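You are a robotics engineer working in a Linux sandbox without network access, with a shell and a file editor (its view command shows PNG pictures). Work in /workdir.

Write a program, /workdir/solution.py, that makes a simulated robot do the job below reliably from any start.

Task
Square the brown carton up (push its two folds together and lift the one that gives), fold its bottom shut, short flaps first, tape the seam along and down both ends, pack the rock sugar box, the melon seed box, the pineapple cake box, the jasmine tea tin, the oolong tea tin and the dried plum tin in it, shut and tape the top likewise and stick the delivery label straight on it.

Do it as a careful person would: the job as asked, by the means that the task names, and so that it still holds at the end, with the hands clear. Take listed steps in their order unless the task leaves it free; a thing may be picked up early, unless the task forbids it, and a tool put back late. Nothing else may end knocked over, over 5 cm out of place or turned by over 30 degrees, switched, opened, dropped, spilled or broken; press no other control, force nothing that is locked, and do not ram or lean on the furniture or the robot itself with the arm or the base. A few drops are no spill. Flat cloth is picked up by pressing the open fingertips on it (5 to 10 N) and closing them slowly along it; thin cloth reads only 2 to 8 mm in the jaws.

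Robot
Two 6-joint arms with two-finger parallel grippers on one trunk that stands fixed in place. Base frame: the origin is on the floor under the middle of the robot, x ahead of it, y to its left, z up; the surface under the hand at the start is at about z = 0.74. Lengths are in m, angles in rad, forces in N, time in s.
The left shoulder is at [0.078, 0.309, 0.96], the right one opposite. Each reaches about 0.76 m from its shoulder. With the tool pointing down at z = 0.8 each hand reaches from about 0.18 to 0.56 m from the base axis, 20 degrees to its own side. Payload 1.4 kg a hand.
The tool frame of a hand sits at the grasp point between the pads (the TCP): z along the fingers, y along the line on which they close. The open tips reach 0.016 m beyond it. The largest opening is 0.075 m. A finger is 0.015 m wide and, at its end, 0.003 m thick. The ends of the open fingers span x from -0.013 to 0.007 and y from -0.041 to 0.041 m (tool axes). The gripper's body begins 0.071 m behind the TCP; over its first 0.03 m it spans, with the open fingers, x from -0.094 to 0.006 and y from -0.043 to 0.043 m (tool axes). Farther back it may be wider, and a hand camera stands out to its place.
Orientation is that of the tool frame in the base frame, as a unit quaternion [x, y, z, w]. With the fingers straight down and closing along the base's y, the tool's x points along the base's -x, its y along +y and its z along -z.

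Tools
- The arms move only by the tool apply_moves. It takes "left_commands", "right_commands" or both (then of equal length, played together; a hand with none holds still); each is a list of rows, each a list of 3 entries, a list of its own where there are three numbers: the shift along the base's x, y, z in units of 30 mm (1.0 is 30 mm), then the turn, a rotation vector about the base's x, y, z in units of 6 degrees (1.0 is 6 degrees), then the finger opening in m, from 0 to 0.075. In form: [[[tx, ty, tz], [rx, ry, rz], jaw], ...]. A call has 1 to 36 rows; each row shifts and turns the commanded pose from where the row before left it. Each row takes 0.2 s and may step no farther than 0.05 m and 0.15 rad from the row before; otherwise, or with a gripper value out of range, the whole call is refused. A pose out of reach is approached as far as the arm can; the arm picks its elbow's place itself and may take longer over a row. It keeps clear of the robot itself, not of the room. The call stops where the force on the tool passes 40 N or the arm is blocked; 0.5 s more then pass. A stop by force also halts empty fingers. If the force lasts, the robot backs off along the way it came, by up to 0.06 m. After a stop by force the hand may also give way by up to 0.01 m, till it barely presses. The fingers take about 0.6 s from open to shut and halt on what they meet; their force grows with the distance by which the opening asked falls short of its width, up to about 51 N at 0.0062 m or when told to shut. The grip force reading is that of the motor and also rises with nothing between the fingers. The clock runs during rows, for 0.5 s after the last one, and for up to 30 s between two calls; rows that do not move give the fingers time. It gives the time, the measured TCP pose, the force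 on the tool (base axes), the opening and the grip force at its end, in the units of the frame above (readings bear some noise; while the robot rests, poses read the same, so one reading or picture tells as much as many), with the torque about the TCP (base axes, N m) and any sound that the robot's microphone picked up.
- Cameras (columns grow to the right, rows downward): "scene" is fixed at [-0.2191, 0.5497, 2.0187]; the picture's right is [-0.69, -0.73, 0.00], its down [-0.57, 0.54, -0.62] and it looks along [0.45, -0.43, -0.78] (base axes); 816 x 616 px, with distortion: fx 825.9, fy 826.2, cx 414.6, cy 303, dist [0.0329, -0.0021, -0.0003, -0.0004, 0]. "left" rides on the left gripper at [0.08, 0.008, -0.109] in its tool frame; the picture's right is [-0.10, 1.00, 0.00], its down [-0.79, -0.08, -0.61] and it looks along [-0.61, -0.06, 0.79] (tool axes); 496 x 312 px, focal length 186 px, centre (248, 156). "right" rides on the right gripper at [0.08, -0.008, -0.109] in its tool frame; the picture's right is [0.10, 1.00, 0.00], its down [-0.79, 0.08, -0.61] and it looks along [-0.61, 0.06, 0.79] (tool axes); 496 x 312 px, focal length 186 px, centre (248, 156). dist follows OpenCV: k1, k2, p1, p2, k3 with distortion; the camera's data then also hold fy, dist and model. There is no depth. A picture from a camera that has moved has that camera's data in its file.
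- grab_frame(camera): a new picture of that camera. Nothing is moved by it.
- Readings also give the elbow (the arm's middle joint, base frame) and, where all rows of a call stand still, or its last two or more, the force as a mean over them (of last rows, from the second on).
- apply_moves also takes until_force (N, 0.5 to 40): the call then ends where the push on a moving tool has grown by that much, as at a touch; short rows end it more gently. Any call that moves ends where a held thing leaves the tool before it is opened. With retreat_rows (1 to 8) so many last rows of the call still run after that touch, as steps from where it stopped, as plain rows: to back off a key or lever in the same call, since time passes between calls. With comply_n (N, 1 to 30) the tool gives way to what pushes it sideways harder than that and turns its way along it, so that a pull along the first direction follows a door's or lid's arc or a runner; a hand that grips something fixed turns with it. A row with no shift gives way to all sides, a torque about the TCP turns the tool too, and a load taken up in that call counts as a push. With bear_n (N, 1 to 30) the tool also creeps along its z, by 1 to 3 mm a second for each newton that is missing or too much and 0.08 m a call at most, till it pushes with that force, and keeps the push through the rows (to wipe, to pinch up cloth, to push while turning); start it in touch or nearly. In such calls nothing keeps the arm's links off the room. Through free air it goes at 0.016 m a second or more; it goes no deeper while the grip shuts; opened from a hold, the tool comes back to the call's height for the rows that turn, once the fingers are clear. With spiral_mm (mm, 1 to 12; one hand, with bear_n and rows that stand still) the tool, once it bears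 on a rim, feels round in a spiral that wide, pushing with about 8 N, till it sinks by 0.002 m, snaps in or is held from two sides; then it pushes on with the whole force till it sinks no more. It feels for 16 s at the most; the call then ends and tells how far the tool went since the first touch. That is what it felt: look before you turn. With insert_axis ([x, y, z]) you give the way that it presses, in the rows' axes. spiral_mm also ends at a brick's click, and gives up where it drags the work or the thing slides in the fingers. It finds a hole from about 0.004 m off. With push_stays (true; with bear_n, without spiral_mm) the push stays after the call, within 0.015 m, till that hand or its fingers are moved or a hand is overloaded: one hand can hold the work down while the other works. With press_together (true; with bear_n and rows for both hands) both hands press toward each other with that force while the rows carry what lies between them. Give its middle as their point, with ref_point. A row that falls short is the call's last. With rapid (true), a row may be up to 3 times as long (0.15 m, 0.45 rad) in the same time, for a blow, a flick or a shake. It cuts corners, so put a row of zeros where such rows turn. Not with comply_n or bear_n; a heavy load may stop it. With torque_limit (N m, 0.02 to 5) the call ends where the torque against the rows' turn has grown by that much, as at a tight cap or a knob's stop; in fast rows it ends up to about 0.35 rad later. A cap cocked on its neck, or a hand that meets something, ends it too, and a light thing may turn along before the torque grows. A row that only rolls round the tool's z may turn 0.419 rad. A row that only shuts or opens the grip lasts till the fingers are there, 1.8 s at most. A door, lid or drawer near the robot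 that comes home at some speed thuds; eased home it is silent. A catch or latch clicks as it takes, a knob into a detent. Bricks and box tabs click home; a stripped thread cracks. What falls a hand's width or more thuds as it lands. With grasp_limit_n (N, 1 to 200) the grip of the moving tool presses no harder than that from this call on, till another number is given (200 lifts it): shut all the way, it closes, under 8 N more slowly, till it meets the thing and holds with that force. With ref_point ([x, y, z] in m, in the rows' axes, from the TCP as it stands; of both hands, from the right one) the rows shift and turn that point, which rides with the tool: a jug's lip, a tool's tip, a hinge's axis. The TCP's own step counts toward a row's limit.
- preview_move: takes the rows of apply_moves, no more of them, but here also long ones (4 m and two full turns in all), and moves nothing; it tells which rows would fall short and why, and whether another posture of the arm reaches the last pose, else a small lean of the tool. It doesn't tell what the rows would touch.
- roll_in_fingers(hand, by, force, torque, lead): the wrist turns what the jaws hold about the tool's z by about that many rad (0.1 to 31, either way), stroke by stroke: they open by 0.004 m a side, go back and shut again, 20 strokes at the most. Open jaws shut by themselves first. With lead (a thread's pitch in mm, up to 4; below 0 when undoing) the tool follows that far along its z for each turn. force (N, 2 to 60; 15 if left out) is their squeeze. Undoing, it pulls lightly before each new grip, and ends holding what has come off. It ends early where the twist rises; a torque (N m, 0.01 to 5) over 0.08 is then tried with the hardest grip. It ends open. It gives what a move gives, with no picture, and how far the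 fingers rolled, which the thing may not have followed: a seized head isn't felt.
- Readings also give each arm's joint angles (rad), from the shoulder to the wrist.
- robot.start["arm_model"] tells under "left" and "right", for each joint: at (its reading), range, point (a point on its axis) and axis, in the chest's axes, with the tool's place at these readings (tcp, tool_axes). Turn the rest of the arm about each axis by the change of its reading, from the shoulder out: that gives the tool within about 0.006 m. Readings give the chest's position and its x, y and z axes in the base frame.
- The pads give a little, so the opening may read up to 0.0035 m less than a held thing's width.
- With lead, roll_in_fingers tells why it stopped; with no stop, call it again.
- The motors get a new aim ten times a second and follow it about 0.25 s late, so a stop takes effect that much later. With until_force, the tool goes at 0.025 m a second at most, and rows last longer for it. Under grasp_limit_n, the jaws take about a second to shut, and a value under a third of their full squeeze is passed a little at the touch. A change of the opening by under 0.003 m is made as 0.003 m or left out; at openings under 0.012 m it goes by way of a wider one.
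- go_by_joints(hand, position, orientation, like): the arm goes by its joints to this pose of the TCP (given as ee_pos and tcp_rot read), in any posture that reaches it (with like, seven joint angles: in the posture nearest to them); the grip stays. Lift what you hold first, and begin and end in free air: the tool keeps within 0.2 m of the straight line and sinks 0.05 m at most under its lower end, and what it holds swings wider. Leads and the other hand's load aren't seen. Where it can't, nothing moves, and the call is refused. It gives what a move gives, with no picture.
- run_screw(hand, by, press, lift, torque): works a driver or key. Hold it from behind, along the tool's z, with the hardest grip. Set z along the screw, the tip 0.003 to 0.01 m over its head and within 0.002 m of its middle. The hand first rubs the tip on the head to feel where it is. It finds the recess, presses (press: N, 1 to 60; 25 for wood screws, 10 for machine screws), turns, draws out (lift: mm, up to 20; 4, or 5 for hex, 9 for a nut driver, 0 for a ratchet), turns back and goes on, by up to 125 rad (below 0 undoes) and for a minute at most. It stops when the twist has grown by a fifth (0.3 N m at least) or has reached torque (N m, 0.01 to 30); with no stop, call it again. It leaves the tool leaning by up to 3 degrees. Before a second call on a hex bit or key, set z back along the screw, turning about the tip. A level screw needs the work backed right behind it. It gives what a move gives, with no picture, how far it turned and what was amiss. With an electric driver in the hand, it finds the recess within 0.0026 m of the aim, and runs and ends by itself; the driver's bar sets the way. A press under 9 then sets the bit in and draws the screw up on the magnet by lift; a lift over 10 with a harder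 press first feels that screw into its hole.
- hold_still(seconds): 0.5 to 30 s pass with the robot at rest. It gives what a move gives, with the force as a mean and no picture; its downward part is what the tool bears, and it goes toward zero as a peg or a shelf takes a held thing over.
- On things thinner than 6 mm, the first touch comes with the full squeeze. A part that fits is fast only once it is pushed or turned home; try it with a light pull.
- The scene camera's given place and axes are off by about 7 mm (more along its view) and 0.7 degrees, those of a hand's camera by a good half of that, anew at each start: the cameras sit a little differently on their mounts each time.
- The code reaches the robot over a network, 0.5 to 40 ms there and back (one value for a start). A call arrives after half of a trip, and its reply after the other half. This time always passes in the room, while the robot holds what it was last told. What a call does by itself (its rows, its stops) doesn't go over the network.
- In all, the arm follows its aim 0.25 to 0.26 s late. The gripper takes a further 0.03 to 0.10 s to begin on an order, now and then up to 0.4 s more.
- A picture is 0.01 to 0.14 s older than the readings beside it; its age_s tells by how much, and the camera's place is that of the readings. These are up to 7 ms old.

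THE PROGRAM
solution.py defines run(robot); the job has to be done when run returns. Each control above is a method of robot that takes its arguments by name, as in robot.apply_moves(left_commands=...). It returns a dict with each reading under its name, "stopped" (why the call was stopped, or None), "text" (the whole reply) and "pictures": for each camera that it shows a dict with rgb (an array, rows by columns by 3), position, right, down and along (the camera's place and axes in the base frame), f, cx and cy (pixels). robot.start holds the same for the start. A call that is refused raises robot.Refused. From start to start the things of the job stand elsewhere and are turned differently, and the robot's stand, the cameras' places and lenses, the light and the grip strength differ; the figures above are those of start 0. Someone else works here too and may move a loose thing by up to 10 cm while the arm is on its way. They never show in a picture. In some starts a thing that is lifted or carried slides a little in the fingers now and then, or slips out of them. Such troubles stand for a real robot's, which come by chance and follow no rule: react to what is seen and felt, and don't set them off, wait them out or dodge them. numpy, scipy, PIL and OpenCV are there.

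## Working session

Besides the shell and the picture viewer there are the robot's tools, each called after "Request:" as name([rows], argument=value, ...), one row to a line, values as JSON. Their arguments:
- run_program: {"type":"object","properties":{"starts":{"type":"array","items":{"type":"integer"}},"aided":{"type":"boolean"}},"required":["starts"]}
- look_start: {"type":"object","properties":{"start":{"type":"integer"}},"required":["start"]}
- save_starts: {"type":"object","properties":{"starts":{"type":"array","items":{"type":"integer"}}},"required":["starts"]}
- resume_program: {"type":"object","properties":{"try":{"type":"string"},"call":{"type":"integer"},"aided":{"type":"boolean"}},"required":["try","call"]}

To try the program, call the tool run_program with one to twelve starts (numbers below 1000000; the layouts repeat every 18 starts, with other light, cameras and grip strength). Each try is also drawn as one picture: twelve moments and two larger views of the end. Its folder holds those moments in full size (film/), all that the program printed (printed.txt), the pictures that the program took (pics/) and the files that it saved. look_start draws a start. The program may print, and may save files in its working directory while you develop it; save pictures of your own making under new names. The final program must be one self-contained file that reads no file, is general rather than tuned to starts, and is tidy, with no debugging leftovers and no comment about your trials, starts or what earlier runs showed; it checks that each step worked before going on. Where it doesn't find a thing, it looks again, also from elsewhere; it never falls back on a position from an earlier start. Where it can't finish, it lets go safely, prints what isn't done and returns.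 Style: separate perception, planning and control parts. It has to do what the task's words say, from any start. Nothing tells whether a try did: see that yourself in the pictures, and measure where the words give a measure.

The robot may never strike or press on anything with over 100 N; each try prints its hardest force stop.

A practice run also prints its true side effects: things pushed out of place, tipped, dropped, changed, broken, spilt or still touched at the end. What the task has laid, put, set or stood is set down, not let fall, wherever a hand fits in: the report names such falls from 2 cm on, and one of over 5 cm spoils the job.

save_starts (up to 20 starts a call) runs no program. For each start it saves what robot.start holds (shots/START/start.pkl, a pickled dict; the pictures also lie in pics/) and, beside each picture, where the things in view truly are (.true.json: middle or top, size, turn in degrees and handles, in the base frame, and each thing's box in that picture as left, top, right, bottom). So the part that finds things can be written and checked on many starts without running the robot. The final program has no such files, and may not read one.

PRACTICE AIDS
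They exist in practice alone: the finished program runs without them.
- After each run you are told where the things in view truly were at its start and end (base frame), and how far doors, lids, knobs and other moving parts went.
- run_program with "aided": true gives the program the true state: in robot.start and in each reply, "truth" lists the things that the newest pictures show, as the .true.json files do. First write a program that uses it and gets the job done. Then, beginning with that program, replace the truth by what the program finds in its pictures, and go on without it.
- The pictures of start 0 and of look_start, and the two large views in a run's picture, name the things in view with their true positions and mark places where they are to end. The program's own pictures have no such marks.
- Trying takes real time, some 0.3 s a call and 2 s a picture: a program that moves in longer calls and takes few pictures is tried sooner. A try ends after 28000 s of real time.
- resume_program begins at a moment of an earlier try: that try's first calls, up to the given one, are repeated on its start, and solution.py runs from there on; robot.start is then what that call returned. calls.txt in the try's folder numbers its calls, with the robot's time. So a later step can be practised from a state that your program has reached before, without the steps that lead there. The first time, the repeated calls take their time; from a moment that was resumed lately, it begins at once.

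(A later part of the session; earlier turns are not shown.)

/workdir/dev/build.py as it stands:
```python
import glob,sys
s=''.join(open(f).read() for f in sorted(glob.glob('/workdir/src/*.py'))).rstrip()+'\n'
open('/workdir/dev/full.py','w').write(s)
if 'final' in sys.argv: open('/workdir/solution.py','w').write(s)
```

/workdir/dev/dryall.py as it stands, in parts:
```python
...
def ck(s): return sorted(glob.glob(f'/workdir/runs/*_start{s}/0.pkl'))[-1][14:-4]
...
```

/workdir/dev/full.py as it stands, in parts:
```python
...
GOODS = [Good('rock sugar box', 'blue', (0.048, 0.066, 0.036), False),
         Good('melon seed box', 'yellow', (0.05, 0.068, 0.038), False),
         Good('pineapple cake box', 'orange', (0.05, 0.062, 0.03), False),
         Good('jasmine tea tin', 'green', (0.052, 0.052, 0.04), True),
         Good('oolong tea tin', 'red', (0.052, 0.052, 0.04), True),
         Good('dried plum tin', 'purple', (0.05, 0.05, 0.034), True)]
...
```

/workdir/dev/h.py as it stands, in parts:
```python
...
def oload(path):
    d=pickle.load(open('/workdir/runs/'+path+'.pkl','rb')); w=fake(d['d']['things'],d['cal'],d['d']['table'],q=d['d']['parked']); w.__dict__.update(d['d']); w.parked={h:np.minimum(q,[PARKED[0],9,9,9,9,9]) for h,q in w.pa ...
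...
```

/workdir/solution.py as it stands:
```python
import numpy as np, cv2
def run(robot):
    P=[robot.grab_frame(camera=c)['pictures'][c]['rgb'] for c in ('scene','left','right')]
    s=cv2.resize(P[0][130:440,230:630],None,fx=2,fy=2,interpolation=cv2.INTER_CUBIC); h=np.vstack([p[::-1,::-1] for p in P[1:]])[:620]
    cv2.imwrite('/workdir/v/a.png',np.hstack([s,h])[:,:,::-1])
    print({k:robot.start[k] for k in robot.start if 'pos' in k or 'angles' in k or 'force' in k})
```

```bash
cd /workdir && cat src/f5_goods.py src/f0_plan.py; cat dev/drv.py dev/dry.py dev/dryall.py
```

```text
# ======================================================================================
# Planning: the goods
# ======================================================================================

FLOOR = TABLE + 2 * BOARD + 0.001           # of the taped carton
GOOD_WEIGHT = 0.6
PADS = vec(-0.003, 0, 0.006)                # where the fingers hold a good, in the tool frame


@dataclass
class Slot:
    """A place in the carton, the pitch at which a hand fits there, and the earlier slot that it stands on.

    The kinds tell, best first, whether tins (True) or boxes (False) are to go there.
    """
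    along: float
    side: int
    pitch: float
    kinds: tuple
    below: int = None


# The left end stays empty, so that its flap can be bent in far enough to stay down.
SLOTS = [*(Slot(0.072, side, 42, ({True},)) for side in (1, -1)),
         *(Slot(0.01, side, 83, ({False}, {True})) for side in (1, -1)),
         *(Slot(0.072, side, 42, ({True, False},), below) for below, side in enumerate((1, -1)))]


@dataclass
class Carry:
    """How one hand takes a good, sets it down and leaves it, and how the good then stands."""
    hand: str
    good: Good
    taking: list
    setting: list
    leaving: list
    result: Good
    packs: bool = False


def width_across(good, grasp):
    return good.size[int(abs(grasp.R[:, 1] @ heading(good.yaw)) < 0.7)]


def grasps(good, pitches, spins=(90, 270)):
    """Ways to take a good by its upper half, each a waypoint above it and one at it.

    At a low pitch the hand's camera comes near the table, and the fingers don't get as deep.
    """
    for spin, pitch in itertools.product(range(0, 360, 15) if good.is_round else spins, pitches):
        R = aim(good.yaw + spin, pitch)
        depth = min(0.011, good.size[2] + (R @ (CAMERA - PADS))[2] - 0.014)
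        grasp = Waypoint(good.place + (good.size[2] - depth) * Z - R @ PADS, R)
        grasp.jaw = min(OPEN, width_across(good, grasp) + 0.02 + 0.01 * bool(spin % 90 and not good.is_round))
        if depth > 0.004:
            yield [grasp.shifted(0.06 * Z), grasp]


def held(good, grasp):
    """A good as the load of the hand that has taken it."""
    solid = good.solids()[0].moved(grasp.R.T, -grasp.R.T @ grasp.p)
    corners = solid.middle + solid.shape.corners[::1 + 2 * good.is_round] @ solid.axes.T
    return Load(GOOD_WEIGHT, solid.middle, np.vstack([np.column_stack([corners, 0 * corners[:, 0]]), [*solid.middle, 0.02]]))


def lowered(load, R, point, level):
    """The waypoint with the pads over a point and the load's lowest corner at a level."""
    return Waypoint(at_height(point - R @ PADS, level - (load.balls[:-1, :3] @ R[2]).min()), R)


def into_carton(hand, good, taking, carton, slot, level, flip):
    """The hand is almost as wide as the carton: it goes in along the middle, then leans to one side."""
    load, jaw = held(good, taking[-1]), width_across(good, taking[-1]) + 0.006
    R = aim(carton.yaw + flip, slot.pitch)
    leaning = R @ turn(X, -15 * slot.side * cos(flip))
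    down = [lowered(load, R, carton.point(slot.along), carton.top()[2] + FLAP + 0.025),
            lowered(load, R, carton.point(slot.along), level + 0.055),
            lowered(load, leaning, carton.point(slot.along, 0.028 * slot.side), level + 0.046),
            lowered(load, leaning, carton.point(slot.along, 0.032 * slot.side), level)]
    out = [down[3], down[3].shifted(0.03 * Z - 0.008 * slot.side * carton.across), down[1], down[0]]
    result = replace(good, place=at_height(carton.point(slot.along, 0.038 * slot.side), level), yaw=carton.yaw + 90)
    return Carry(hand, good, taking, down, [replace(w, jaw=jaw) for w in out], result, True)


def entering(carton, slot, level):
    """Ways for a hand to get in and out of a slot, with a tin as a sample."""
    sample = replace(GOODS[3], place=carton.place)
    for hand, flip in itertools.product((RIGHT, LEFT), (0, 180) if slot.pitch > 80 else (0,)):
        carry = into_carton(hand, sample, next(grasps(sample, [slot.pitch])), carton, slot, level, flip)
        yield [reach(hand, waypoint) for waypoint in carry.leaving]


def onto_table(hand, good, taking, result):
    down = [replace(riding(w, good, result), jaw=0) for w in taking]
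    return Carry(hand, good, taking, down, [replace(w, jaw=taking[0].jaw) for w in down[::-1]], result)


class PackingPlanner:
    """Finds the next move toward filling a slot. space(hand, *without) tells what is in a hand's way."""

    def __init__(self, space, carton, slot, level):
        self.space, self.carton, self.slot, self.level = space, carton, slot, level
        self.entries = []
        for legs in entering(carton, slot, level):
            hand, way = next(iter(legs[0].chains)), [w for leg in legs for (w,) in leg.chains.values()]
            if merit(space(hand, *NAMES[3:]), way, True) > 0:
                self.entries.append((hand, 180 * int(way[-1].R[:, 1] @ carton.across < 0)))

    def direct(self, good):
        """The best way to put a good straight into the slot, and its score; None if there is none."""
        top, best = 0.1, None
        for hand, flip in self.entries:
            space = self.space(hand, good.name)
            for tilt in (0, 7, -7, -13):
                for taking in grasps(good, [self.slot.pitch + tilt]) if top < 0.5 - abs(tilt) / 80 else ():
                    score = min(0.5, merit(space, taking[::-1], True)) - abs(tilt) / 80
                    if score > top:
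                        top, best = score, into_carton(hand, good, taking, self.carton, self.slot, self.level, flip)
        return best, top

    def by_way_of(self, good, spots):
        """A way to set a good down on one of the spots, from where it can go straight into the slot."""
        spaces = {hand: self.space(hand, good.name) for hand in SIDE}
        if good.is_round:
            good = replace(good, yaw=azimuth(min((good.place - arm_base(hand) for hand in SIDE), key=norm)))
        spins = [side + skew for skew in (0, 14, -14) for side in (90, 270, 0, 180)]
        takings = [(min(0.4, merit(spaces[hand], taking[::-1], True)) - taking[1].jaw, hand, taking) for hand in SIDE
                   for taking in grasps(good, (85, 100, 70, 58, 48, 42, 37, 33, 30, 27), spins)]
        takings = sorted((option for option in takings if option[0] > -0.03), key=lambda option: -option[0])[:30]
        for spot, yaw in itertools.product(spots if takings else (), range(0, 360, 30)):
            result = replace(good, place=spot, yaw=yaw)
            if any(merit(spaces[hand], taking[::-1], True) > 0.4 for hand, _ in self.entries
                   for taking in grasps(result, [self.slot.pitch])):
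                for rating, hand, taking in takings:
                    carry = onto_table(hand, good, taking, result)
                    if rating > takings[0][0] - 0.15 and merit(spaces[hand], carry.leaving, True) > rating:
                        return carry
        return None

# ======================================================================================
# Planning: manoeuvres and where to do them
# ======================================================================================

class NoRoom(Trouble):
    """No place of the carton suits some work."""


@dataclass
class Leg:
    """A part of a manoeuvre: waypoints by hand, for one hand or for both in step."""
    chains: dict
    speed: float = 0.08     # 0 for any free way to the waypoint
    rows: int = 1           # at least so many to each waypoint
    exact: bool = False     # what friction leaves of the error is taken out at its end
    level: bool = False     # the same for hands that slide a thing over the table
    feels: bool = False     # it ends on the table; the error in height that this shows is allowed for in later legs
    hold: float = 0.0       # seconds to stay at its end
    width: tuple = None     # the opening has to end between these
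    slack: float = 0.04     # the hands have to end this near to their waypoints
    sound: str = None       # what has to be heard during it
    after: object = None    # how the thing that is worked on stands at its end
    swept: tuple = ()       # blocks that have to be clear of the other things
    comfort: float = 1.0    # it is rated no higher than this


def reach(hand, waypoint):
    return Leg({hand: [waypoint]}, 0)


def move(hand, *waypoints, **details):
    return Leg({hand: list(waypoints)}, **details)


def both(*pairs, **details):
    return Leg({hand: [pair[hand] for pair in pairs] for hand in SIDE}, **details)


def pinch_card(hand, waypoint):
    return move(hand, replace(waypoint, jaw=0), rows=4, width=(0.0005, 0.007))


def release(hand, waypoint, **details):
    return move(hand, waypoint, rows=3, **details)


class Planner:
    """Rates manoeuvres with a thing, given the arms, their postures and loads, and the other things."""

    def __init__(self, arms, postures, loads, blocks, table):
        self.arms, self.loads, self.blocks, self.table = arms, loads, blocks, table
        self.resting = {hand: arms[hand].balls(postures[hand], OPEN, loads[hand]) + vec(0, 0, 0, 0.02) for hand in SIDE}
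        self.rim = np.vstack([block.rim() for block in blocks + ROBOT_BODY])
        self.rim = self.rim[(self.rim[:, 2] > TABLE - 0.01) & (self.rim[:, 0] < 0.85)]

    def room_for(self, *blocks):
        return min(block.distance(self.rim).min() for block in blocks)

    def footing(self, carton):
        """How safely the carton stands there: on the table and clear of the other things."""
        hull = carton.hull()
        middle, corners = (self.table.room_at(carton.place + share * (hull.corners() - hull.middle)).min()
                           for share in ((0.5, 0.5) if carton.lying else (0.65, 1.0)))
        return min(self.room_for(hull), middle, corners + 0.0115) / 0.025

    def rate(self, legs, thing, floor=0.0):
        """How comfortable a manoeuvre is, in joint room and clearance; the rating stops once it is under floor."""
        worst = min([leg.comfort for leg in legs] + [self.room_for(*leg.swept) / 0.02 for leg in legs if leg.swept])
        for leg in legs:
            for hand, chain in leg.chains.items():
                for waypoint in chain:
                    if worst < floor:
                        return worst
                    worst = min(worst, self.arms[hand].aims(waypoint, self.loads[hand])[1] / 0.3)
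        balls, commanded, work = dict(self.resting), dict(self.resting), blocks_of([thing])
        for leg in legs:
            later = work if leg.after is None else blocks_of([leg.after])
            spaces = {hand: Space(self.arms[hand], self.blocks + work * (leg.speed == 0), None, self.loads[hand],
                                  work if later is work else ()) for hand in leg.chains}
            for waypoints in zip(*leg.chains.values()):
                for (hand, space), w in zip(spaces.items(), waypoints):
                    if worst < floor:
                        return worst
                    q = space.arm.joints(w.p, w.R)[0]
                    space.others, balls[hand] = balls[OTHER[hand]], space.arm.balls(q, w.jaw, space.load)
                    worst = min(worst, space.clearance(q, w.jaw, leg.speed == 0) / 0.02)
                    commanded[hand] = balls[hand]
                    if norm(w.force) > 4:
                        commanded[hand] = space.arm.balls(space.arm.aims(w, space.load)[0], w.jaw)
                        worst = min(worst, allowed(commanded[hand], commanded[OTHER[hand]]) / 0.012)
            work = later
        return worst

    def choose(self, options, thing, floor=0.0, enough=0.6):
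        """The first way that is comfortable enough or else the best, and its rating; None if none is above floor."""
        best = None
        for legs in options:
            rating = self.rate(legs, thing, floor)
            if rating > floor:
                best, floor = legs, rating
                if rating >= enough:
                    break
        return best, floor

    def station(self, carton, place, yaw, leeway, work, enough=0.5):
        """Where the carton should stand for some work: where it is, or else as near to a place and yaw as is comfortable.

        work(carton) gives each manoeuvre that is to be done there as its options and the carton at its start.
        """
        stations = [replace(carton, place=vec(x, y, TABLE), yaw=yaw + spin) for x in np.arange(0.24, 0.58, 0.015)
                    for y in np.arange(-0.36, 0.06, 0.015) for spin in np.arange(-leeway, leeway + 1, leeway / 4)]
        stations.sort(key=lambda c: norm(c.place - place) + 0.003 * abs(c.yaw - yaw))
        best, floor = None, 0.0
        for station in [carton] + stations:
            rating = self.footing(station)
            for options, start in work(station) if rating > floor + 0.05 else ():
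                legs, found = self.choose(options, start, floor + 0.05, min(rating, enough))
                rating = min(rating, found if legs else -1)
                if legs is None:
                    break
            if rating > floor + 0.05:
                best, floor = station, rating + 0.1 * (station is carton)
                if floor >= enough:
                    break
        if best is None:
            raise NoRoom('there is no room to work on the carton')
        return best

    def route(self, carton, goal):
        """The places to slide the carton to, one after the other, so as to bring it to a goal."""
        def rating(a, b, floor):
            return self.choose(shifting(a, moved_to(a, b)), a, floor, 0.25)[1]

        best, floor = [goal], rating(carton, goal, 0.0)
        stops = [replace(carton, place=(carton.place + goal.place) / 2 + vec(x, y, 0), yaw=carton.yaw + t * (goal.yaw - carton.yaw))
                 for x in np.arange(-0.09, 0.04, 0.03) for y in np.arange(-0.09, 0.07, 0.03) for t in (0.5, 0.2, 0.8)]
        for stop in sorted(stops, key=lambda c: norm(c.place - carton.place) + norm(c.place - goal.place)):
            if floor < 0.2 and self.footing(stop) > floor + 0.05:
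                found = rating(carton, stop, floor)
                found = min(found, rating(stop, goal, floor)) if found > floor else floor
                if found > floor:
                    best, floor = [stop, goal], found
        return best


"""drive the job's steps with checkpoints"""
from h import *
from cal import errs
def tstate(w):
    t=w.arms.robot.T; c=t.get('brown carton')
    if not c: return ''
    g=lambda n:t.get('brown carton '+n,{}).get('now',-1)
    return f"{np.round(np.array(c['centre'])*1e3).astype(int)} y{c['yaw']:.0f} t{c['tilt']} sh{g('left wall'):.0f} "+' '.join(e[0].upper()+''.join(f" {g(s+' '+e+' flap'):.0f}" for s in('left','right','front','back')) for e in('bottom','top'))
def belief(c):
    return f"{np.round(c.wall(NEAR)[0]*1e3).astype(int) if isinstance(c,Carton) else np.round((c.place-0.075*heading(c.yaw))*1e3).astype(int)} y{c.yaw:.0f} sh{c.shear:.0f} "+(' '.join(f'{v:.0f}' for v in c.flaps.values()) if isinstance(c,Carton) else '')
def instrument(w,verbose):
    perform,inspect=w.perform,w.inspect
    def p(legs,name='carton'):
        at=[0,legs[0]]
        def each():
            for i,leg in enumerate(legs):
                at[:]=i,leg; yield leg
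                if verbose and leg.speed and (verbose>1 or leg.after or leg.sound or leg.feels): print('  ',i,tstate(w),*[f"{h[0]} e{((w.arms.pose(h)[0]-c[-1].p)*1e3).round().astype(int)} F{w.arms.force(h).round().astype(int)}" for h,c in leg.chains.items()])
        try: perform(each(),name)
        except Trouble: i,leg=at; print('   at leg',i,'of',len(legs),tstate(w),*[((w.arms.pose(h)[0]-c[-1].p)*1e3).round() for h,c in leg.chains.items()],*[w.arms.width(h) for h in leg.chains]); raise
    def ins(*a,**k):
        c=inspect(*a,**k)
        if verbose: print('   saw',belief(c),'| true',tstate(w))
        return c
    w.perform,w.inspect=p,ins
    cal=full.calibrate
    def c(shots,things,touches=()):
        r=cal(shots,things,touches)
        if touches:
            f=lambda arm:np.round([1e3*(lowest_of_tips(*arm[h].pose(q))-TABLE) for h,q in touches],1)
            print('   touches',''.join(h[0] for h,q in touches),f(w.arms.arm),'->',f(r[0].arm),'\n   before',errs(things,w.arms.robot.T))
            pickle.dump(([replace(s,view=replace(s.view,rgb=s.view.rgb.astype(np.float16))) for s in shots],things,touches,w.arms.robot.T),open('cal.pkl','wb'))
        return r
    full.calibrate=c
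def save(w,name):
    keep={k:w.__dict__.pop(k) for k in ('perform','inspect','recover')}
    import io,contextlib
    with contextlib.redirect_stdout(io.StringIO()): wsave(w,name)
    w.__dict__.update(keep)
ALL='survey square_up stand_up fold_short_flaps tape turn_over pack fold_short_flaps tape put_gun_home stick_label let_go'.split()
def where(e): return ' < '.join(f'{f.name}:{f.lineno}' for f in traceback.extract_tb(e.__traceback__)[:0:-1] if 'full' in f.filename and f.name not in ('attempt','_play','follow','_call'))
def drive(robot,steps,start=None,verbose=1,tries=1,quiet=False):
    """steps: a list, or the index in ALL to go on from. Checkpoints are named by index then."""
    import contextlib
    if start and '{s}' in start: start=start.format(s=__import__('os').getcwd().split('start')[-1])
    w=wload(robot,start) if start else Job(Rec(robot)); watch(w); instrument(w,verbose)
    todo=[(str(i),s) for i,s in enumerate(ALL)][steps:] if isinstance(steps,int) else [((s if isinstance(s,str) else s.__name__).replace(' ','_'),s) for s in steps]
    log=open('log.txt','w',buffering=1) if quiet else sys.stdout; end='DONE'; again=[]
    recover=w.recover
    def rec():
        again.append(w.arms.robot.n); print('   recover at call',w.arms.robot.n,tstate(w)); recover()
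    w.recover=rec
    with contextlib.redirect_stdout(log):
      try:
        for name,step in todo:
            t0=time.process_time()
            if isinstance(step,str): n,*a=step.split(); w.attempt(getattr(w,n),*a,tries=tries)
            else: step(w,w.arms)
            save(w,name)
            print(name,step if isinstance(step,str) else '','call',w.arms.robot.n,f'cpu {time.process_time()-t0:.0f}',errs(w.things,w.arms.robot.T) if step=='survey' else tstate(w))
      except Trouble as e: end=f'TROUBLE in {name} {e} | {where(e)} call {w.arms.robot.n}'; save(w,'trouble')
      except Exception: end=''.join(traceback.format_exc().splitlines(True)[-4:])[-500:]+f' call {w.arms.robot.n}'; save(w,'trouble')
      finally: dump(w)
      if quiet: print(end)
    print(end,'recovered at',again)
"""run steps offline with perfect arms and eyes"""
from drv import *
def dry(w,log=None):
    a=w.arms; w.ratings=[]
    def put(h,q,jaw):
        p,M=ideal_pose(h,q); a.reply.update({h+'_ee_pos':p,h+'_tcp_rot':Rotation.from_matrix(M).as_quat(),h+'_joint angles':np.insert(q,2,0),h+'_width':jaw}); a.command[h]=(p,M,jaw)
    def follow(speed=0,rows=0,**chains):
        for h,c in chains.items():
            for x in c: a._command_for(h,x)
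            put(h,a.arm[h].joints(c[-1].p,c[-1].R)[0],c[-1].jaw)
    a.follow=follow; a.by_joints=lambda h,qs,jaw:put(h,qs[-1],jaw); a.settle=a.wait=lambda *x:None; a.heard=lambda s:True
    perform=w.perform
    w.perform=lambda legs,*n:perform([replace(l,width=None) for l in legs],*n); w.attempt=lambda f,*x,**k:f(*x)
    def take(c):
        w.ratings.append(c.hand[0]+' '+c.good.name.split()[0]+'>'*c.packs); a.load[c.hand]=held(c.good,c.taking[1]); a.go(c.hand,replace(c.taking[0],jaw=0)); return (0,1)
    w.take=take
    def inspect(*g,**k): w.park(); return w.things['carton']
    w.inspect=inspect; w.find=lambda n,*x,**k:w.things[n]; w.refresh=lambda:None
    w.is_taped=lambda:True; w.is_there=lambda g:g.name!='label'; w.see_label=lambda:label_on(w.carton,-1); w.eyes.look=lambda c:None; full.colour_share=lambda *a:0
    m=w.manoeuvre
    def man(options,what,name='carton',floor=0.0):
        options=list(options); c=w.things[name]; r=w.planner(name).choose(options,c)[1]; w.ratings.append(f'{what}@{c.place[0]:.2f},{c.place[1]:.2f},{c.yaw:.0f}={r:.1f}'.replace('the ','').replace('0.','.')); m(options,what,name,floor)
    def grip(h,jaw,limit=None): put(h,a.joints(h),jaw); return jaw
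    a.grip=grip
    w.manoeuvre=man
    return w
ALL='square_up stand_up fold_short_flaps tape turn_over pack fold_short_flaps tape put_gun_home stick_label'.split()
def load(path):
    if not path.isdigit(): return oload(path.replace('@','087_start'))
    import off; w=off.world(int(path)); w.shapes=[]; w.gun_home=w.things['gun']; return w
def play(path,steps,quiet=False):
    w=dry(load(path)); t0=time.process_time()
    try:
        for s in steps or ALL: n,*x=s.split(); t1=time.process_time(); getattr(w,n)(*x); w.ratings+=[f'{n} {time.process_time()-t1:.0f}s =0']*(time.process_time()-t1>25)
    except Trouble as e: pickle.dump((w.things,w.packed,w.arms.load),open('/tmp/dry_'+path.split('/')[0].split('start')[-1]+'.pkl','wb')); w.ratings.append(f'TROUBLE {e} in {s} '+' < '.join(f.name for f in traceback.extract_tb(e.__traceback__)[:1:-1] if 'full' in f.filename))
    low=lambda r:'TROUBLE' in r or '=' in r and float(r.split('=')[1])<0.25
    print(path,'; '.join(r for r in w.ratings if not quiet or low(r)),f'| n {len(w.ratings)} cpu {time.process_time()-t0:.0f}',flush=True); return w
def one(s): play(str(s),[],True)
if __name__=='__main__':
    if sys.argv[1]=='all':
        import multiprocessing; multiprocessing.Pool(2).map(one,[int(x) for x in sys.argv[2:]] or range(18),1)
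    else: play(sys.argv[1],sys.argv[2:])
"""dry runs of real surveys: dryall.py [-v] starts"""
from dry import *
import glob
def ck(s): return sorted(glob.glob(f'/workdir/runs/*_start{s}/0.pkl'))[-1][14:-4]
def go(s):
    try: play(ck(s),[],'-v' not in sys.argv)
    except Exception: print(s,traceback.format_exc()[-500:])
if __name__=='__main__':
    import multiprocessing; multiprocessing.Pool(2).map(go,[int(x) for x in sys.argv[1:] if x!='-v'] or [s for s in range(19,37) if glob.glob(f'/workdir/runs/*_start{s}/0.pkl')],1)

def stuck(s):
    w=oload(ck(s)); w.things,w.packed,w.arms.load=pickle.load(open(f'/tmp/dry_{s}.pkl','rb')); return w
```

```bash
cd /workdir && cat src/e_travel.py && cat dev/h.py | head -120
```

```text
# ======================================================================================
# Planning: free ways
# ======================================================================================

ROBOT_BODY = [standing_block(vec(0, 0), (0.31, 0.82, 0.9), foot=0), replace(MAST, half=MAST.half + 0.01), HEAD]
KEPT_OFF = [replace(block, half=block.half + 0.018) for block in ROBOT_BODY[:1]] + ROBOT_BODY[1:]   # nearer moves are refused
PARKED = vec(-0.55, -0.35, 1.55, 1.3, math.pi / 2, 0)
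TRAVEL_MARGIN = 0.03


class Trouble(Exception):
    """A step didn't go as it should."""


def apart(balls, others):
    return (np.linalg.norm(balls[:, None, :3] - others[:, :3], axis=-1) - balls[:, 3:] - others[:, 3]).min()


def allowed(balls, others):
    """How far a commanded posture is from being refused for coming near the robot's trunk or its other arm."""
    balls = balls[:-4]
    return min((KEPT_OFF[0].distance(balls[:, :3]) - balls[:, 3]).min() + 0.003, apart(balls, others) + 0.008)


class Space:
    """What one arm has to keep clear of; its fingers and its load may touch the work."""

    def __init__(self, arm, blocks, others=None, load=None, work=()):
        self.arm, self.others, self.load, self.work = arm, others, load, len(work)
        self.blocks = blocks = [*work, *blocks, *KEPT_OFF]
        self.middles = np.array([b.middle for b in blocks])
        self.halves = np.array([b.half for b in blocks])
        self.axes = np.array([b.axes for b in blocks])
        self.rounds = np.array([[b.is_round] for b in blocks])

    def clearance(self, q, jaw, fingers=True):
        """Least distance of the arm from anything; the fingers may be left out where they are to touch."""
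        balls = self.arm.balls(q, jaw, self.load)[:-4]
        points, radii = balls[:, :3], balls[:, 3]
        gaps = box_distance((points[None] - self.middles[:, None]) @ self.axes, self.halves[:, None], self.rounds) - radii
        gaps[:self.work, :BOTH_FINGERS] = gaps[:self.work, BOTH_FINGERS + len(PALM_BALLS):-9] = 1
        heights = points[:, 2] - radii - TABLE
        heights[CAMERA_BALL] += 0.01    # the camera is flatter than its ball
        least = np.vstack([gaps, heights])[:, 0 if fingers else TIP_BALLS:].min()
        least = min(least, (np.linalg.norm(points[:-3] - arm_base(self.arm.hand), axis=1) - radii[:-3]).min() - 0.082)
        return least if self.others is None else min(least, apart(balls, self.others))


def plan_travel(space, start, goal, jaw):
    """Joint postures from start to goal, with clear straight joint moves between them."""
    arm = space.arm
    ends = [(q, space.clearance(q, jaw) - 0.003) for q in (start, goal)]

    def is_clear(q):
        needed = min(TRAVEL_MARGIN, *(c + 0.04 * np.abs(q - end).max() for end, c in ends))
        return space.clearance(q, jaw) >= needed

    def is_free(a, b):
        steps = int(np.abs((b - a) * vec(1, 1, 1, 0.6, 0.6, 0.5)).max() / 0.025) + 2
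        order = sorted(range(1, steps), key=lambda i: -(i & -i))
        return all(is_clear(a + (b - a) * i / steps) for i in order)

    if is_free(start, goal):
        return [start, goal]
    nodes = [start, goal, PARKED]
    for q in (start, goal):
        p, R = arm.pose(q)
        for back, up in ((0.04, 0), (0.08, 0), (0, 0.05), (0.04, 0.05), (0, 0.11), (0.08, 0.1), (0.04, 0.18)):
            via, room = arm.joints(p - back * R[:, 2] + up * Z, R)
            if room > 0.02:
                nodes.append(via)
        nodes += [q - vec(0, lift, 0, 0, 0, 0) for lift in (0.15, 0.35, 0.7)]
    chance = np.random.default_rng(0)
    blocked, free = {(0, 1), (1, 0)}, set()
    for spread in (0.0, 0.2, 0.35, 0.6):
        for _ in range(40 if spread else 0):
            q = start + (goal - start) * chance.choice([0, 1, chance.random()]) + chance.normal(0, spread, 6)
            nodes.append(np.clip(q - vec(0, spread, 0, 0, 0, 0), JOINT_MIN + 0.2, JOINT_MAX - 0.2))
        nodes[2:] = [q for q in nodes[2:] if is_clear(q) and arm.joints(*arm.pose(q))[1] > 0]
        for _ in range(400):
            way = shortest_way(nodes, blocked)
            if way is None:
                break
            for a, b in zip(way, way[1:]):
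                if (a, b) not in free and not is_free(nodes[a], nodes[b]):
                    blocked |= {(a, b), (b, a)}
                    break
                free.add((a, b))
            else:
                return [nodes[i] for i in way]
    raise Trouble(f'no free way for the {arm.hand} arm')


def shortest_way(nodes, blocked):
    """Indices of the shortest chain from node 0 to node 1 that uses no blocked pair."""
    nodes = np.array(nodes)
    lengths = np.linalg.norm(nodes[:, None] - nodes, axis=-1) + 0.1
    queue, done = [(0.0, 0.0, [0])], set()
    while queue:
        _, cost, way = heapq.heappop(queue)
        last = way[-1]
        if last == 1:
            return way
        if last not in done:
            done.add(last)
            for i in range(len(nodes)):
                if i not in done and (last, i) not in blocked:
                    total = cost + lengths[last, i]
                    heapq.heappush(queue, (total + lengths[i, 1], total, way + [i]))
    return None


def merit(space, waypoints, fingers=False):
    """How comfortable a chain of waypoints is, in joint room and clearance; below 0 it can't be done."""
    worst = 1.0
    for w in waypoints:
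        worst = min(worst, space.arm.aims(w, space.load)[1] / 0.3)
        if worst < 0:
            break
        worst = min(worst, space.clearance(space.arm.joints(w.p, w.R)[0], w.jaw, fingers) / 0.02)
    return worst


def best_of(options, score, what):
    """The option with the highest score; the first among equals."""
    top, best = max(((score(option), option) for option in options), key=lambda pair: pair[0])
    if top < 0:
        raise Trouble(f'no way to {what}')
    return best


# ======================================================================================
# Planning: viewpoints
# ======================================================================================

SIGHT = vec(-sin(20), 0, cos(20))       # a line of sight of a hand's camera that passes clear of the fingers


def viewpoints(space, target, distances, pitches, rolls=(0,), step=30):
    """Comfortable postures from which the hand's camera looks at a target."""
    ahead = azimuth(target - arm_base(space.arm.hand))
    for distance, pitch, roll, swing in itertools.product(distances, pitches, rolls, range(-90, 91, step)):
        R = aim(ahead + swing, pitch, roll)
        q, room = space.arm.joints(target - R @ (distance * SIGHT + CAMERA), R)
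        if room > 0.12 and space.clearance(q, OPEN) > 0.025:
            yield q


def parking_posture(arm, scene, blocks):
    """A folded posture in which the arm hides least of the table from the scene camera."""
    spots = scene.project(np.array(list(itertools.product(np.arange(0.25, 0.7, 0.03), np.arange(-0.6, 0.3, 0.03), [0.8]))))

    def score(q):
        view = replace(scene, hidden=np.zeros_like(scene.hidden))
        view.hide_balls(arm.balls(q, OPEN))
        return view.is_open(spots).mean() - 0.02 * norm(q - PARKED) if Space(arm, blocks).clearance(q, OPEN) > 0.03 else -1

    return best_of((PARKED + vec(swing, -back, 0.6 * back, 0, 0, 0) for swing in (0, -0.35, -0.7)
                    for back in (0, 0.4)), score, 'park')


def watching(space, target, scene, start):
    """A near posture that looks at a target from another side than the scene camera, and leaves it in its view."""
    to_scene = unit(scene - target)

    def score(q):
        balls = space.arm.balls(q, OPEN)
        off_line = np.linalg.norm(np.cross(balls[:, :3] - target, to_scene), axis=1) - balls[:, 3]
        p, R = space.arm.pose(q)
        return 10 * min(off_line.min(), 0.15) - max(0.5, unit(p + R @ CAMERA - target) @ to_scene) - 0.05 * norm(q - start)

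    return max(viewpoints(space, target, (0.3, 0.37), (50, 70, 90), (-40, 0, 40)), key=score, default=None)


def facing_viewpoints(spaces, spots, facing, things):
    """Hands and postures from which their cameras see spots on a face, the best first."""
    target, options = spots.mean(axis=0), []
    for hand, space in spaces.items():
        for q in viewpoints(space, target, (0.26, 0.33, 0.4), (35, 55, 75, 95, 110), (-45, 0, 45)):
            p, R = space.arm.pose(q)
            eye = p + R @ CAMERA
            score = in_sight(eye, spots, facing, things).mean() * min(0.8, unit(eye - target) @ facing)
            options += [(score - 0.3 * norm(eye - target), hand, q)] * int(score > 0)
    return [option[1:] for option in sorted(options, key=lambda option: -option[0])]


def table_touches(space, table, targets):
    """Waypoints that have the shut fingers bear on bare table near the targets, each at another slant."""
    hand = space.arm.hand
    spots = [vec(x, y, TABLE) for x in np.arange(0.24, 0.64, 0.025) for y in np.arange(-0.6, 0.4, 0.025)]
    for target, (pitch, lean) in zip(targets, ((50, 0), (75, 30), (75, -30))):
        for spot in sorted(spots, key=lambda spot: norm(spot - target))[:200]:
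            touch = pressing(spot, outward(hand, spot, pitch) @ turn(X, SIDE[hand] * lean), 5)
            if table.room_at(spot)[0] > 0.04 and merit(space, [touch.shifted(up * Z) for up in (0.018, 0.06)], True) > 0.8:
                if min(block.distance(spot[None])[0] for block in space.blocks) > 0.025:
                    yield touch
                    break


def varied_viewpoints(space, targets):
    """A posture for each target, as unlike each other as can be."""
    chosen = []
    for target in targets:
        options = list(viewpoints(space, target, (0.28, 0.36, 0.45), (15, 35, 55, 75, 95), (-90, -45, 0, 45, 90)))
        if options:
            def novelty(q):
                far = norm(space.arm.pose(q)[0] - target)
                return min([norm((q - other) * vec(2, 1, 1, 1, 1, 0.7)) for other in chosen] + [2.0]) - 4 * far
            chosen.append(max(options, key=novelty))
    return chosen


"""experiment harness on top of full.py"""
import sys,pickle,time
sys.path.insert(0,'/workdir/dev')
from full import *
import full
np.set_printoptions(precision=3,suppress=True,linewidth=170)
class Rec:
    def __init__(s,robot,n=0,truth=None):
        s._r=robot; s.n=n; s.start=robot.start; s.Refused=robot.Refused; s.T=truth or {}; s._note(robot.start)
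    def _note(s,r):
        for t in r.get('truth',[]): s.T[t['name']]=t
    def __getattr__(s,k):
        f=getattr(s._r,k)
        def g(**a):
            s.n+=1; r=f(**a); s._note(r); return r
        return g
def state(a,names='FBF BBF LBF RBF LW'):
    t=a.robot.T; s=''
    for k,v in t.items():
        if k.startswith('brown carton ') and 'now' in v:
            n=''.join(w[0] for w in k.split()[2:]).upper()
            if n in names.split(): s+=f" {n}={v['now']:.0f}"
    c=t['brown carton']; return f"{c['centre']} yaw {c['yaw']} tilt {c['tilt']}{s}"
def save(a,name,**v):
    d=dict(n=a.robot.n,T=a.robot.T,command=a.command,load=a.load,arm=a.arm,v=v)
    pickle.dump(d,open(name+'.pkl','wb')); print('CHECKPOINT',name,'call',a.robot.n)
def load(robot,path):
    d=pickle.load(open('/workdir/runs/'+path+'.pkl','rb')); a=Arms(Rec(robot,d['n'],d['T'])); a.command=d['command']; a.load=d['load']; a.arm=d.get('arm',a.arm)
    return a,type('V',(),d['v'])
def space(a,hand,blocks=()): return Space(a.arm[hand],blocks,a.balls(OTHER[hand]),a.load[hand])
def travel(a,hand,w,blocks=()):
    q1,room=a.arm[hand].joints(w.p,w.R)
    if room<0: raise Trouble(f'unreachable {q1}')
    a.by_joints(hand,plan_travel(space(a,hand,blocks),a.joints(hand),q1,w.jaw),w.jaw)
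def park(a,hand,blocks=(),jaw=OPEN): travel(a,hand,Waypoint(*a.arm[hand].pose(PARKED),jaw),blocks)
def grab(a,c): return a.picture(c)
def things(a):
    return [standing_block(t['centre'],t['size'],t['yaw']) for k,t in a.robot.T.items() if k.endswith((' box',' tin'))]
def wsave(w,name,**v):
    a=w.arms; d={k:x for k,x in w.__dict__.items() if k not in('arms','eyes','v')}
    pickle.dump(dict(n=a.robot.n,T=a.robot.T,command=a.command,load=a.load,cal=w.eyes.calibration,gains=w.eyes.gains,d=d,v=v),open(name+'.pkl','wb')); print('CHECKPOINT',name,'call',a.robot.n)
def wload(robot,path,cls=None):
    d=pickle.load(open('/workdir/runs/'+path+'.pkl','rb')); cls=cls or getattr(full,'Job',Workplace); w=cls.__new__(cls)
    w.arms=Arms(Rec(robot,d['n'],d['T'])); w.eyes=Eyes(w.arms); w.eyes.adopt(d['cal']); w.eyes.gains=d['gains']; w.arms.command=d['command']; w.arms.load=d['load']; w.__dict__.update(d['d']); w.fixtures=w.table.blocks(); w.v=type('V',(),d['v'])
    return w
def fake(things,cal=None,table=None,fixtures=None,q=None):
    """offline workplace with arms at given joints"""
    class R: pass
    r=R(); r.start={}; q=q or {h:PARKED for h in SIDE}
    for h in SIDE:
        p,M=ideal_pose(h,q[h]); r.start.update({h+'_ee_pos':p,h+'_tcp_rot':Rotation.from_matrix(M).as_quat(),h+'_joint angles':np.insert(q[h],2,0),h+'_width':OPEN})
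    w=Job.__new__(Job); w.arms=Arms(r); w.eyes=Eyes(w.arms); w.eyes.adopt(cal or Calibration()); w.things=dict(things); w.table=table; w.fixtures=fixtures if fixtures is not None else table.blocks(); w.parked=q; w.packed=[]
    return w
def oload(path):
    d=pickle.load(open('/workdir/runs/'+path+'.pkl','rb')); w=fake(d['d']['things'],d['cal'],d['d']['table'],q=d['d']['parked']); w.__dict__.update(d['d']); w.parked={h:np.minimum(q,[PARKED[0],9,9,9,9,9]) for h,q in w.parked.items()}; w.T=d['T']; w.fixtures=w.table.blocks(); return w
def why(space,w,fingers=True):
    q,room=space.arm.joints(w.p,w.R); b=space.arm.balls(q,w.jaw,space.load)[0 if fingers else TIP_BALLS:-4]
    g=box_distance((b[None,:,:3]-space.middles[:,None])@space.axes,space.halves[:,None],space.rounds)-b[:,3]; i,j=np.unravel_index(g.argmin(),g.shape)
    return f'room {room:.2f} q {np.degrees(q).round()} clr {space.clearance(q,w.jaw,fingers):.3f} block {space.middles[i]} {g.min():.3f} ball {j-len(b)} table {(b[:,2]-b[:,3]).min()-TABLE:.3f}'
import traceback
def watch(w):
    """keep every view with the things as then believed"""
    w.eyes.seen=[]; shoot=w.eyes.shoot
    def sh(c):
        s=shoot(c); v=w.eyes.calibration.view(s)
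        w.eyes.seen.append((w.arms.robot.n,c,replace(v,rgb=v.rgb.astype(np.float16)),dict(w.things),dict(w.arms.robot.T))); del w.eyes.seen[:-24]; return s
    w.eyes.shoot=sh
def dump(w): pickle.dump(w.eyes.seen,open('views.pkl','wb'))
def views(run):
    return [(n,c,replace(v,rgb=v.rgb.astype(np.float32)),th,T) for n,c,v,th,T in pickle.load(open(f'/workdir/runs/{run}/views.pkl','rb'))]
def session(robot,path,body):
    w=wload(robot,path); watch(w)
    try: body(w,w.arms)
    except Trouble as e: print('TROUBLE',e,'|',' < '.join(f'{f.name}:{f.lineno}' for f in traceback.extract_tb(e.__traceback__)[:0:-1]),'call',w.arms.robot.n)
    finally: dump(w)
def diag(P,legs,carton,lim=0.5):
    balls,cm,work=dict(P.resting),dict(P.resting),blocks_of([carton])
    for i,leg in enumerate(legs):
        later=work if leg.after is None else blocks_of([leg.after]); bad={}
        if leg.swept and P.room_for(*leg.swept)/0.02<lim: print(' leg',i,'swept',round(P.room_for(*leg.swept),3))
        for k,ws in enumerate(zip(*leg.chains.values())):
            for h,w in zip(leg.chains,ws):
                s=Space(P.arms[h],P.blocks+work*(leg.speed==0),balls[OTHER[h]],P.loads[h],work if later is work else ())
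                q=s.arm.joints(w.p,w.R)[0]; qa,room=s.arm.aims(w,s.load); b=balls[h]=s.arm.balls(q,w.jaw,s.load); c=s.clearance(q,w.jaw,leg.speed==0)
                if room/0.3<min(lim,bad.get(h+'q',(9,))[0]): bad[h+'q']=(room/0.3,f'#{k} q {np.degrees(q).round()} aim {np.degrees(qa).round()}')
                if norm(w.force)>4:
                    cm[h]=s.arm.balls(qa,w.jaw); al=allowed(cm[h],cm[OTHER[h]])/0.012
                    if al<min(lim,bad.get(h+'a',(9,))[0]): bad[h+'a']=(al,f'#{k} allowed; apart {apart(cm[h][:-4],cm[OTHER[h]]):.3f}')
                else: cm[h]=b
                if c/0.02<min(lim,bad.get(h+'c',(9,))[0]):
                    b=b[:-4]; g=box_distance((b[None,:,:3]-s.middles[:,None])@s.axes,s.halves[:,None],s.rounds)-b[:,3]; m=np.unravel_index(np.abs(g-c).argmin(),g.shape)
                    o=np.linalg.norm(b[:,None,:3]-s.others[:,:3],axis=-1)-b[:,3:]-s.others[:,3]
                    bad[h+'c']=(c/0.02,f'#{k} '+(f'block {m[0]} {s.middles[m[0]].round(2)} ball {m[1]}/{len(b)}' if abs(g[m]-c)<1e-9 else f'other arm {np.unravel_index(o.argmin(),o.shape)}'.replace('np.int64','') if abs(o.min()-c)<1e-9 else f'table/self ball {(b[:,2]-b[:,3]).argmin()}'))
        for k,(v,t) in bad.items(): print(f' leg {i} {k} {v:.2f} {t}')
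        work=later

Arm.tilt=np.eye(3)
```

```bash
cd /workdir && export OMP_NUM_THREADS=1 && python3 dev/build.py && cat > dev/t20.py <<'EOF'
from dryall import *
S=[36,37,38,39,22,41,42,43,26,45,28,47,48,49,50,51,52,53]
for s in S:
    w=oload(ck(s)); t=w.things
    f=lambda x:f"{x.place[0]*100:.0f},{x.place[1]*100:.0f}"
    print(s,'C',f(t['carton']),round(t['carton'].yaw),'F',f(t['feeder']),'|',' '.join(f"{g.name[:3]}{f(t[g.name])}" for g in sorted(GOODS,key=lambda g:t[g.name].place[1])))
print([(g.name,g.size) for g in GOODS])
EOF
cd dev && python3 t20.py
```

```text
36 C 41,-24 -86 F 63,-14 | pin67,-1 dri54,1 ool47,4 roc60,14 mel45,15 jas34,17
37 C 38,-23 -113 F 63,-9 | dri57,3 pin69,6 ool43,8 jas32,13 roc59,13 mel48,18
38 C 44,-33 -69 F 64,-21 | pin69,-8 dri45,-6 mel56,-5 roc39,2 ool66,5 jas48,10
39 C 41,-33 -82 F 67,-9 | ool40,-6 dri51,2 roc33,7 jas47,11 mel60,11 pin28,15
22 C 50,-36 -68 F 65,-18 | roc53,-10 dri39,-8 ool54,-1 mel68,-0 jas32,1 pin42,9
41 C 43,-30 -98 F 68,-15 | ool46,-3 pin57,-0 dri37,1 jas46,10 mel67,11 roc34,13
42 C 47,-28 -71 F 65,-6 | dri54,-0 jas41,1 ool76,7 pin65,11 roc36,14 mel48,15
43 C 44,-31 -53 F 64,-18 | ool63,-3 jas48,-2 roc37,-1 pin66,7 mel41,8 dri52,10
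26 C 48,-34 -75 F 67,-19 | jas33,-9 pin56,-6 ool43,-1 dri61,6 mel40,10 roc32,11
45 C 43,-28 -92 F 65,-22 | dri51,-3 mel37,-1 ool71,0 pin61,6 jas49,6 roc37,16
28 C 30,-12 -90 F 53,1 | ool42,13 jas53,15 pin22,18 mel55,27 dri42,28 roc21,31
47 C 37,-26 -103 F 58,-9 | ool66,2 mel47,3 dri56,9 jas35,9 pin51,20 roc28,22
48 C 50,-12 -85 F 74,2 | pin50,13 jas63,18 ool77,18 mel50,23 dri68,26 roc39,28
49 C 44,-24 -74 F 67,-9 | jas29,2 ool52,6 dri64,14 mel38,16 roc28,19 pin51,20
50 C 35,-30 -92 F 59,-9 | jas32,-5 ool44,0 dri48,8 mel36,9 pin57,12 roc26,13
51 C 40,-29 -75 F 61,-15 | mel45,-1 pin61,0 jas36,3 ool62,10 roc39,12 dri53,14
52 C 45,-31 -83 F 63,-21 | dri65,-10 mel41,-8 jas29,-6 pin57,1 roc47,1 ool27,5
53 C 43,-22 -92 F 63,-4 | pin42,1 mel52,2 jas27,4 dri50,15 ool65,19 roc57,24
[('rock sugar box', (0.048, 0.066, 0.036)), ('melon seed box', (0.05, 0.068, 0.038)), ('pineapple cake box', (0.05, 0.062, 0.03)), ('jasmine tea tin', (0.052, 0.052, 0.04)), ('oolong tea tin', (0.052, 0.052, 0.04)), ('dried plum tin', (0.05, 0.05, 0.034))]
```

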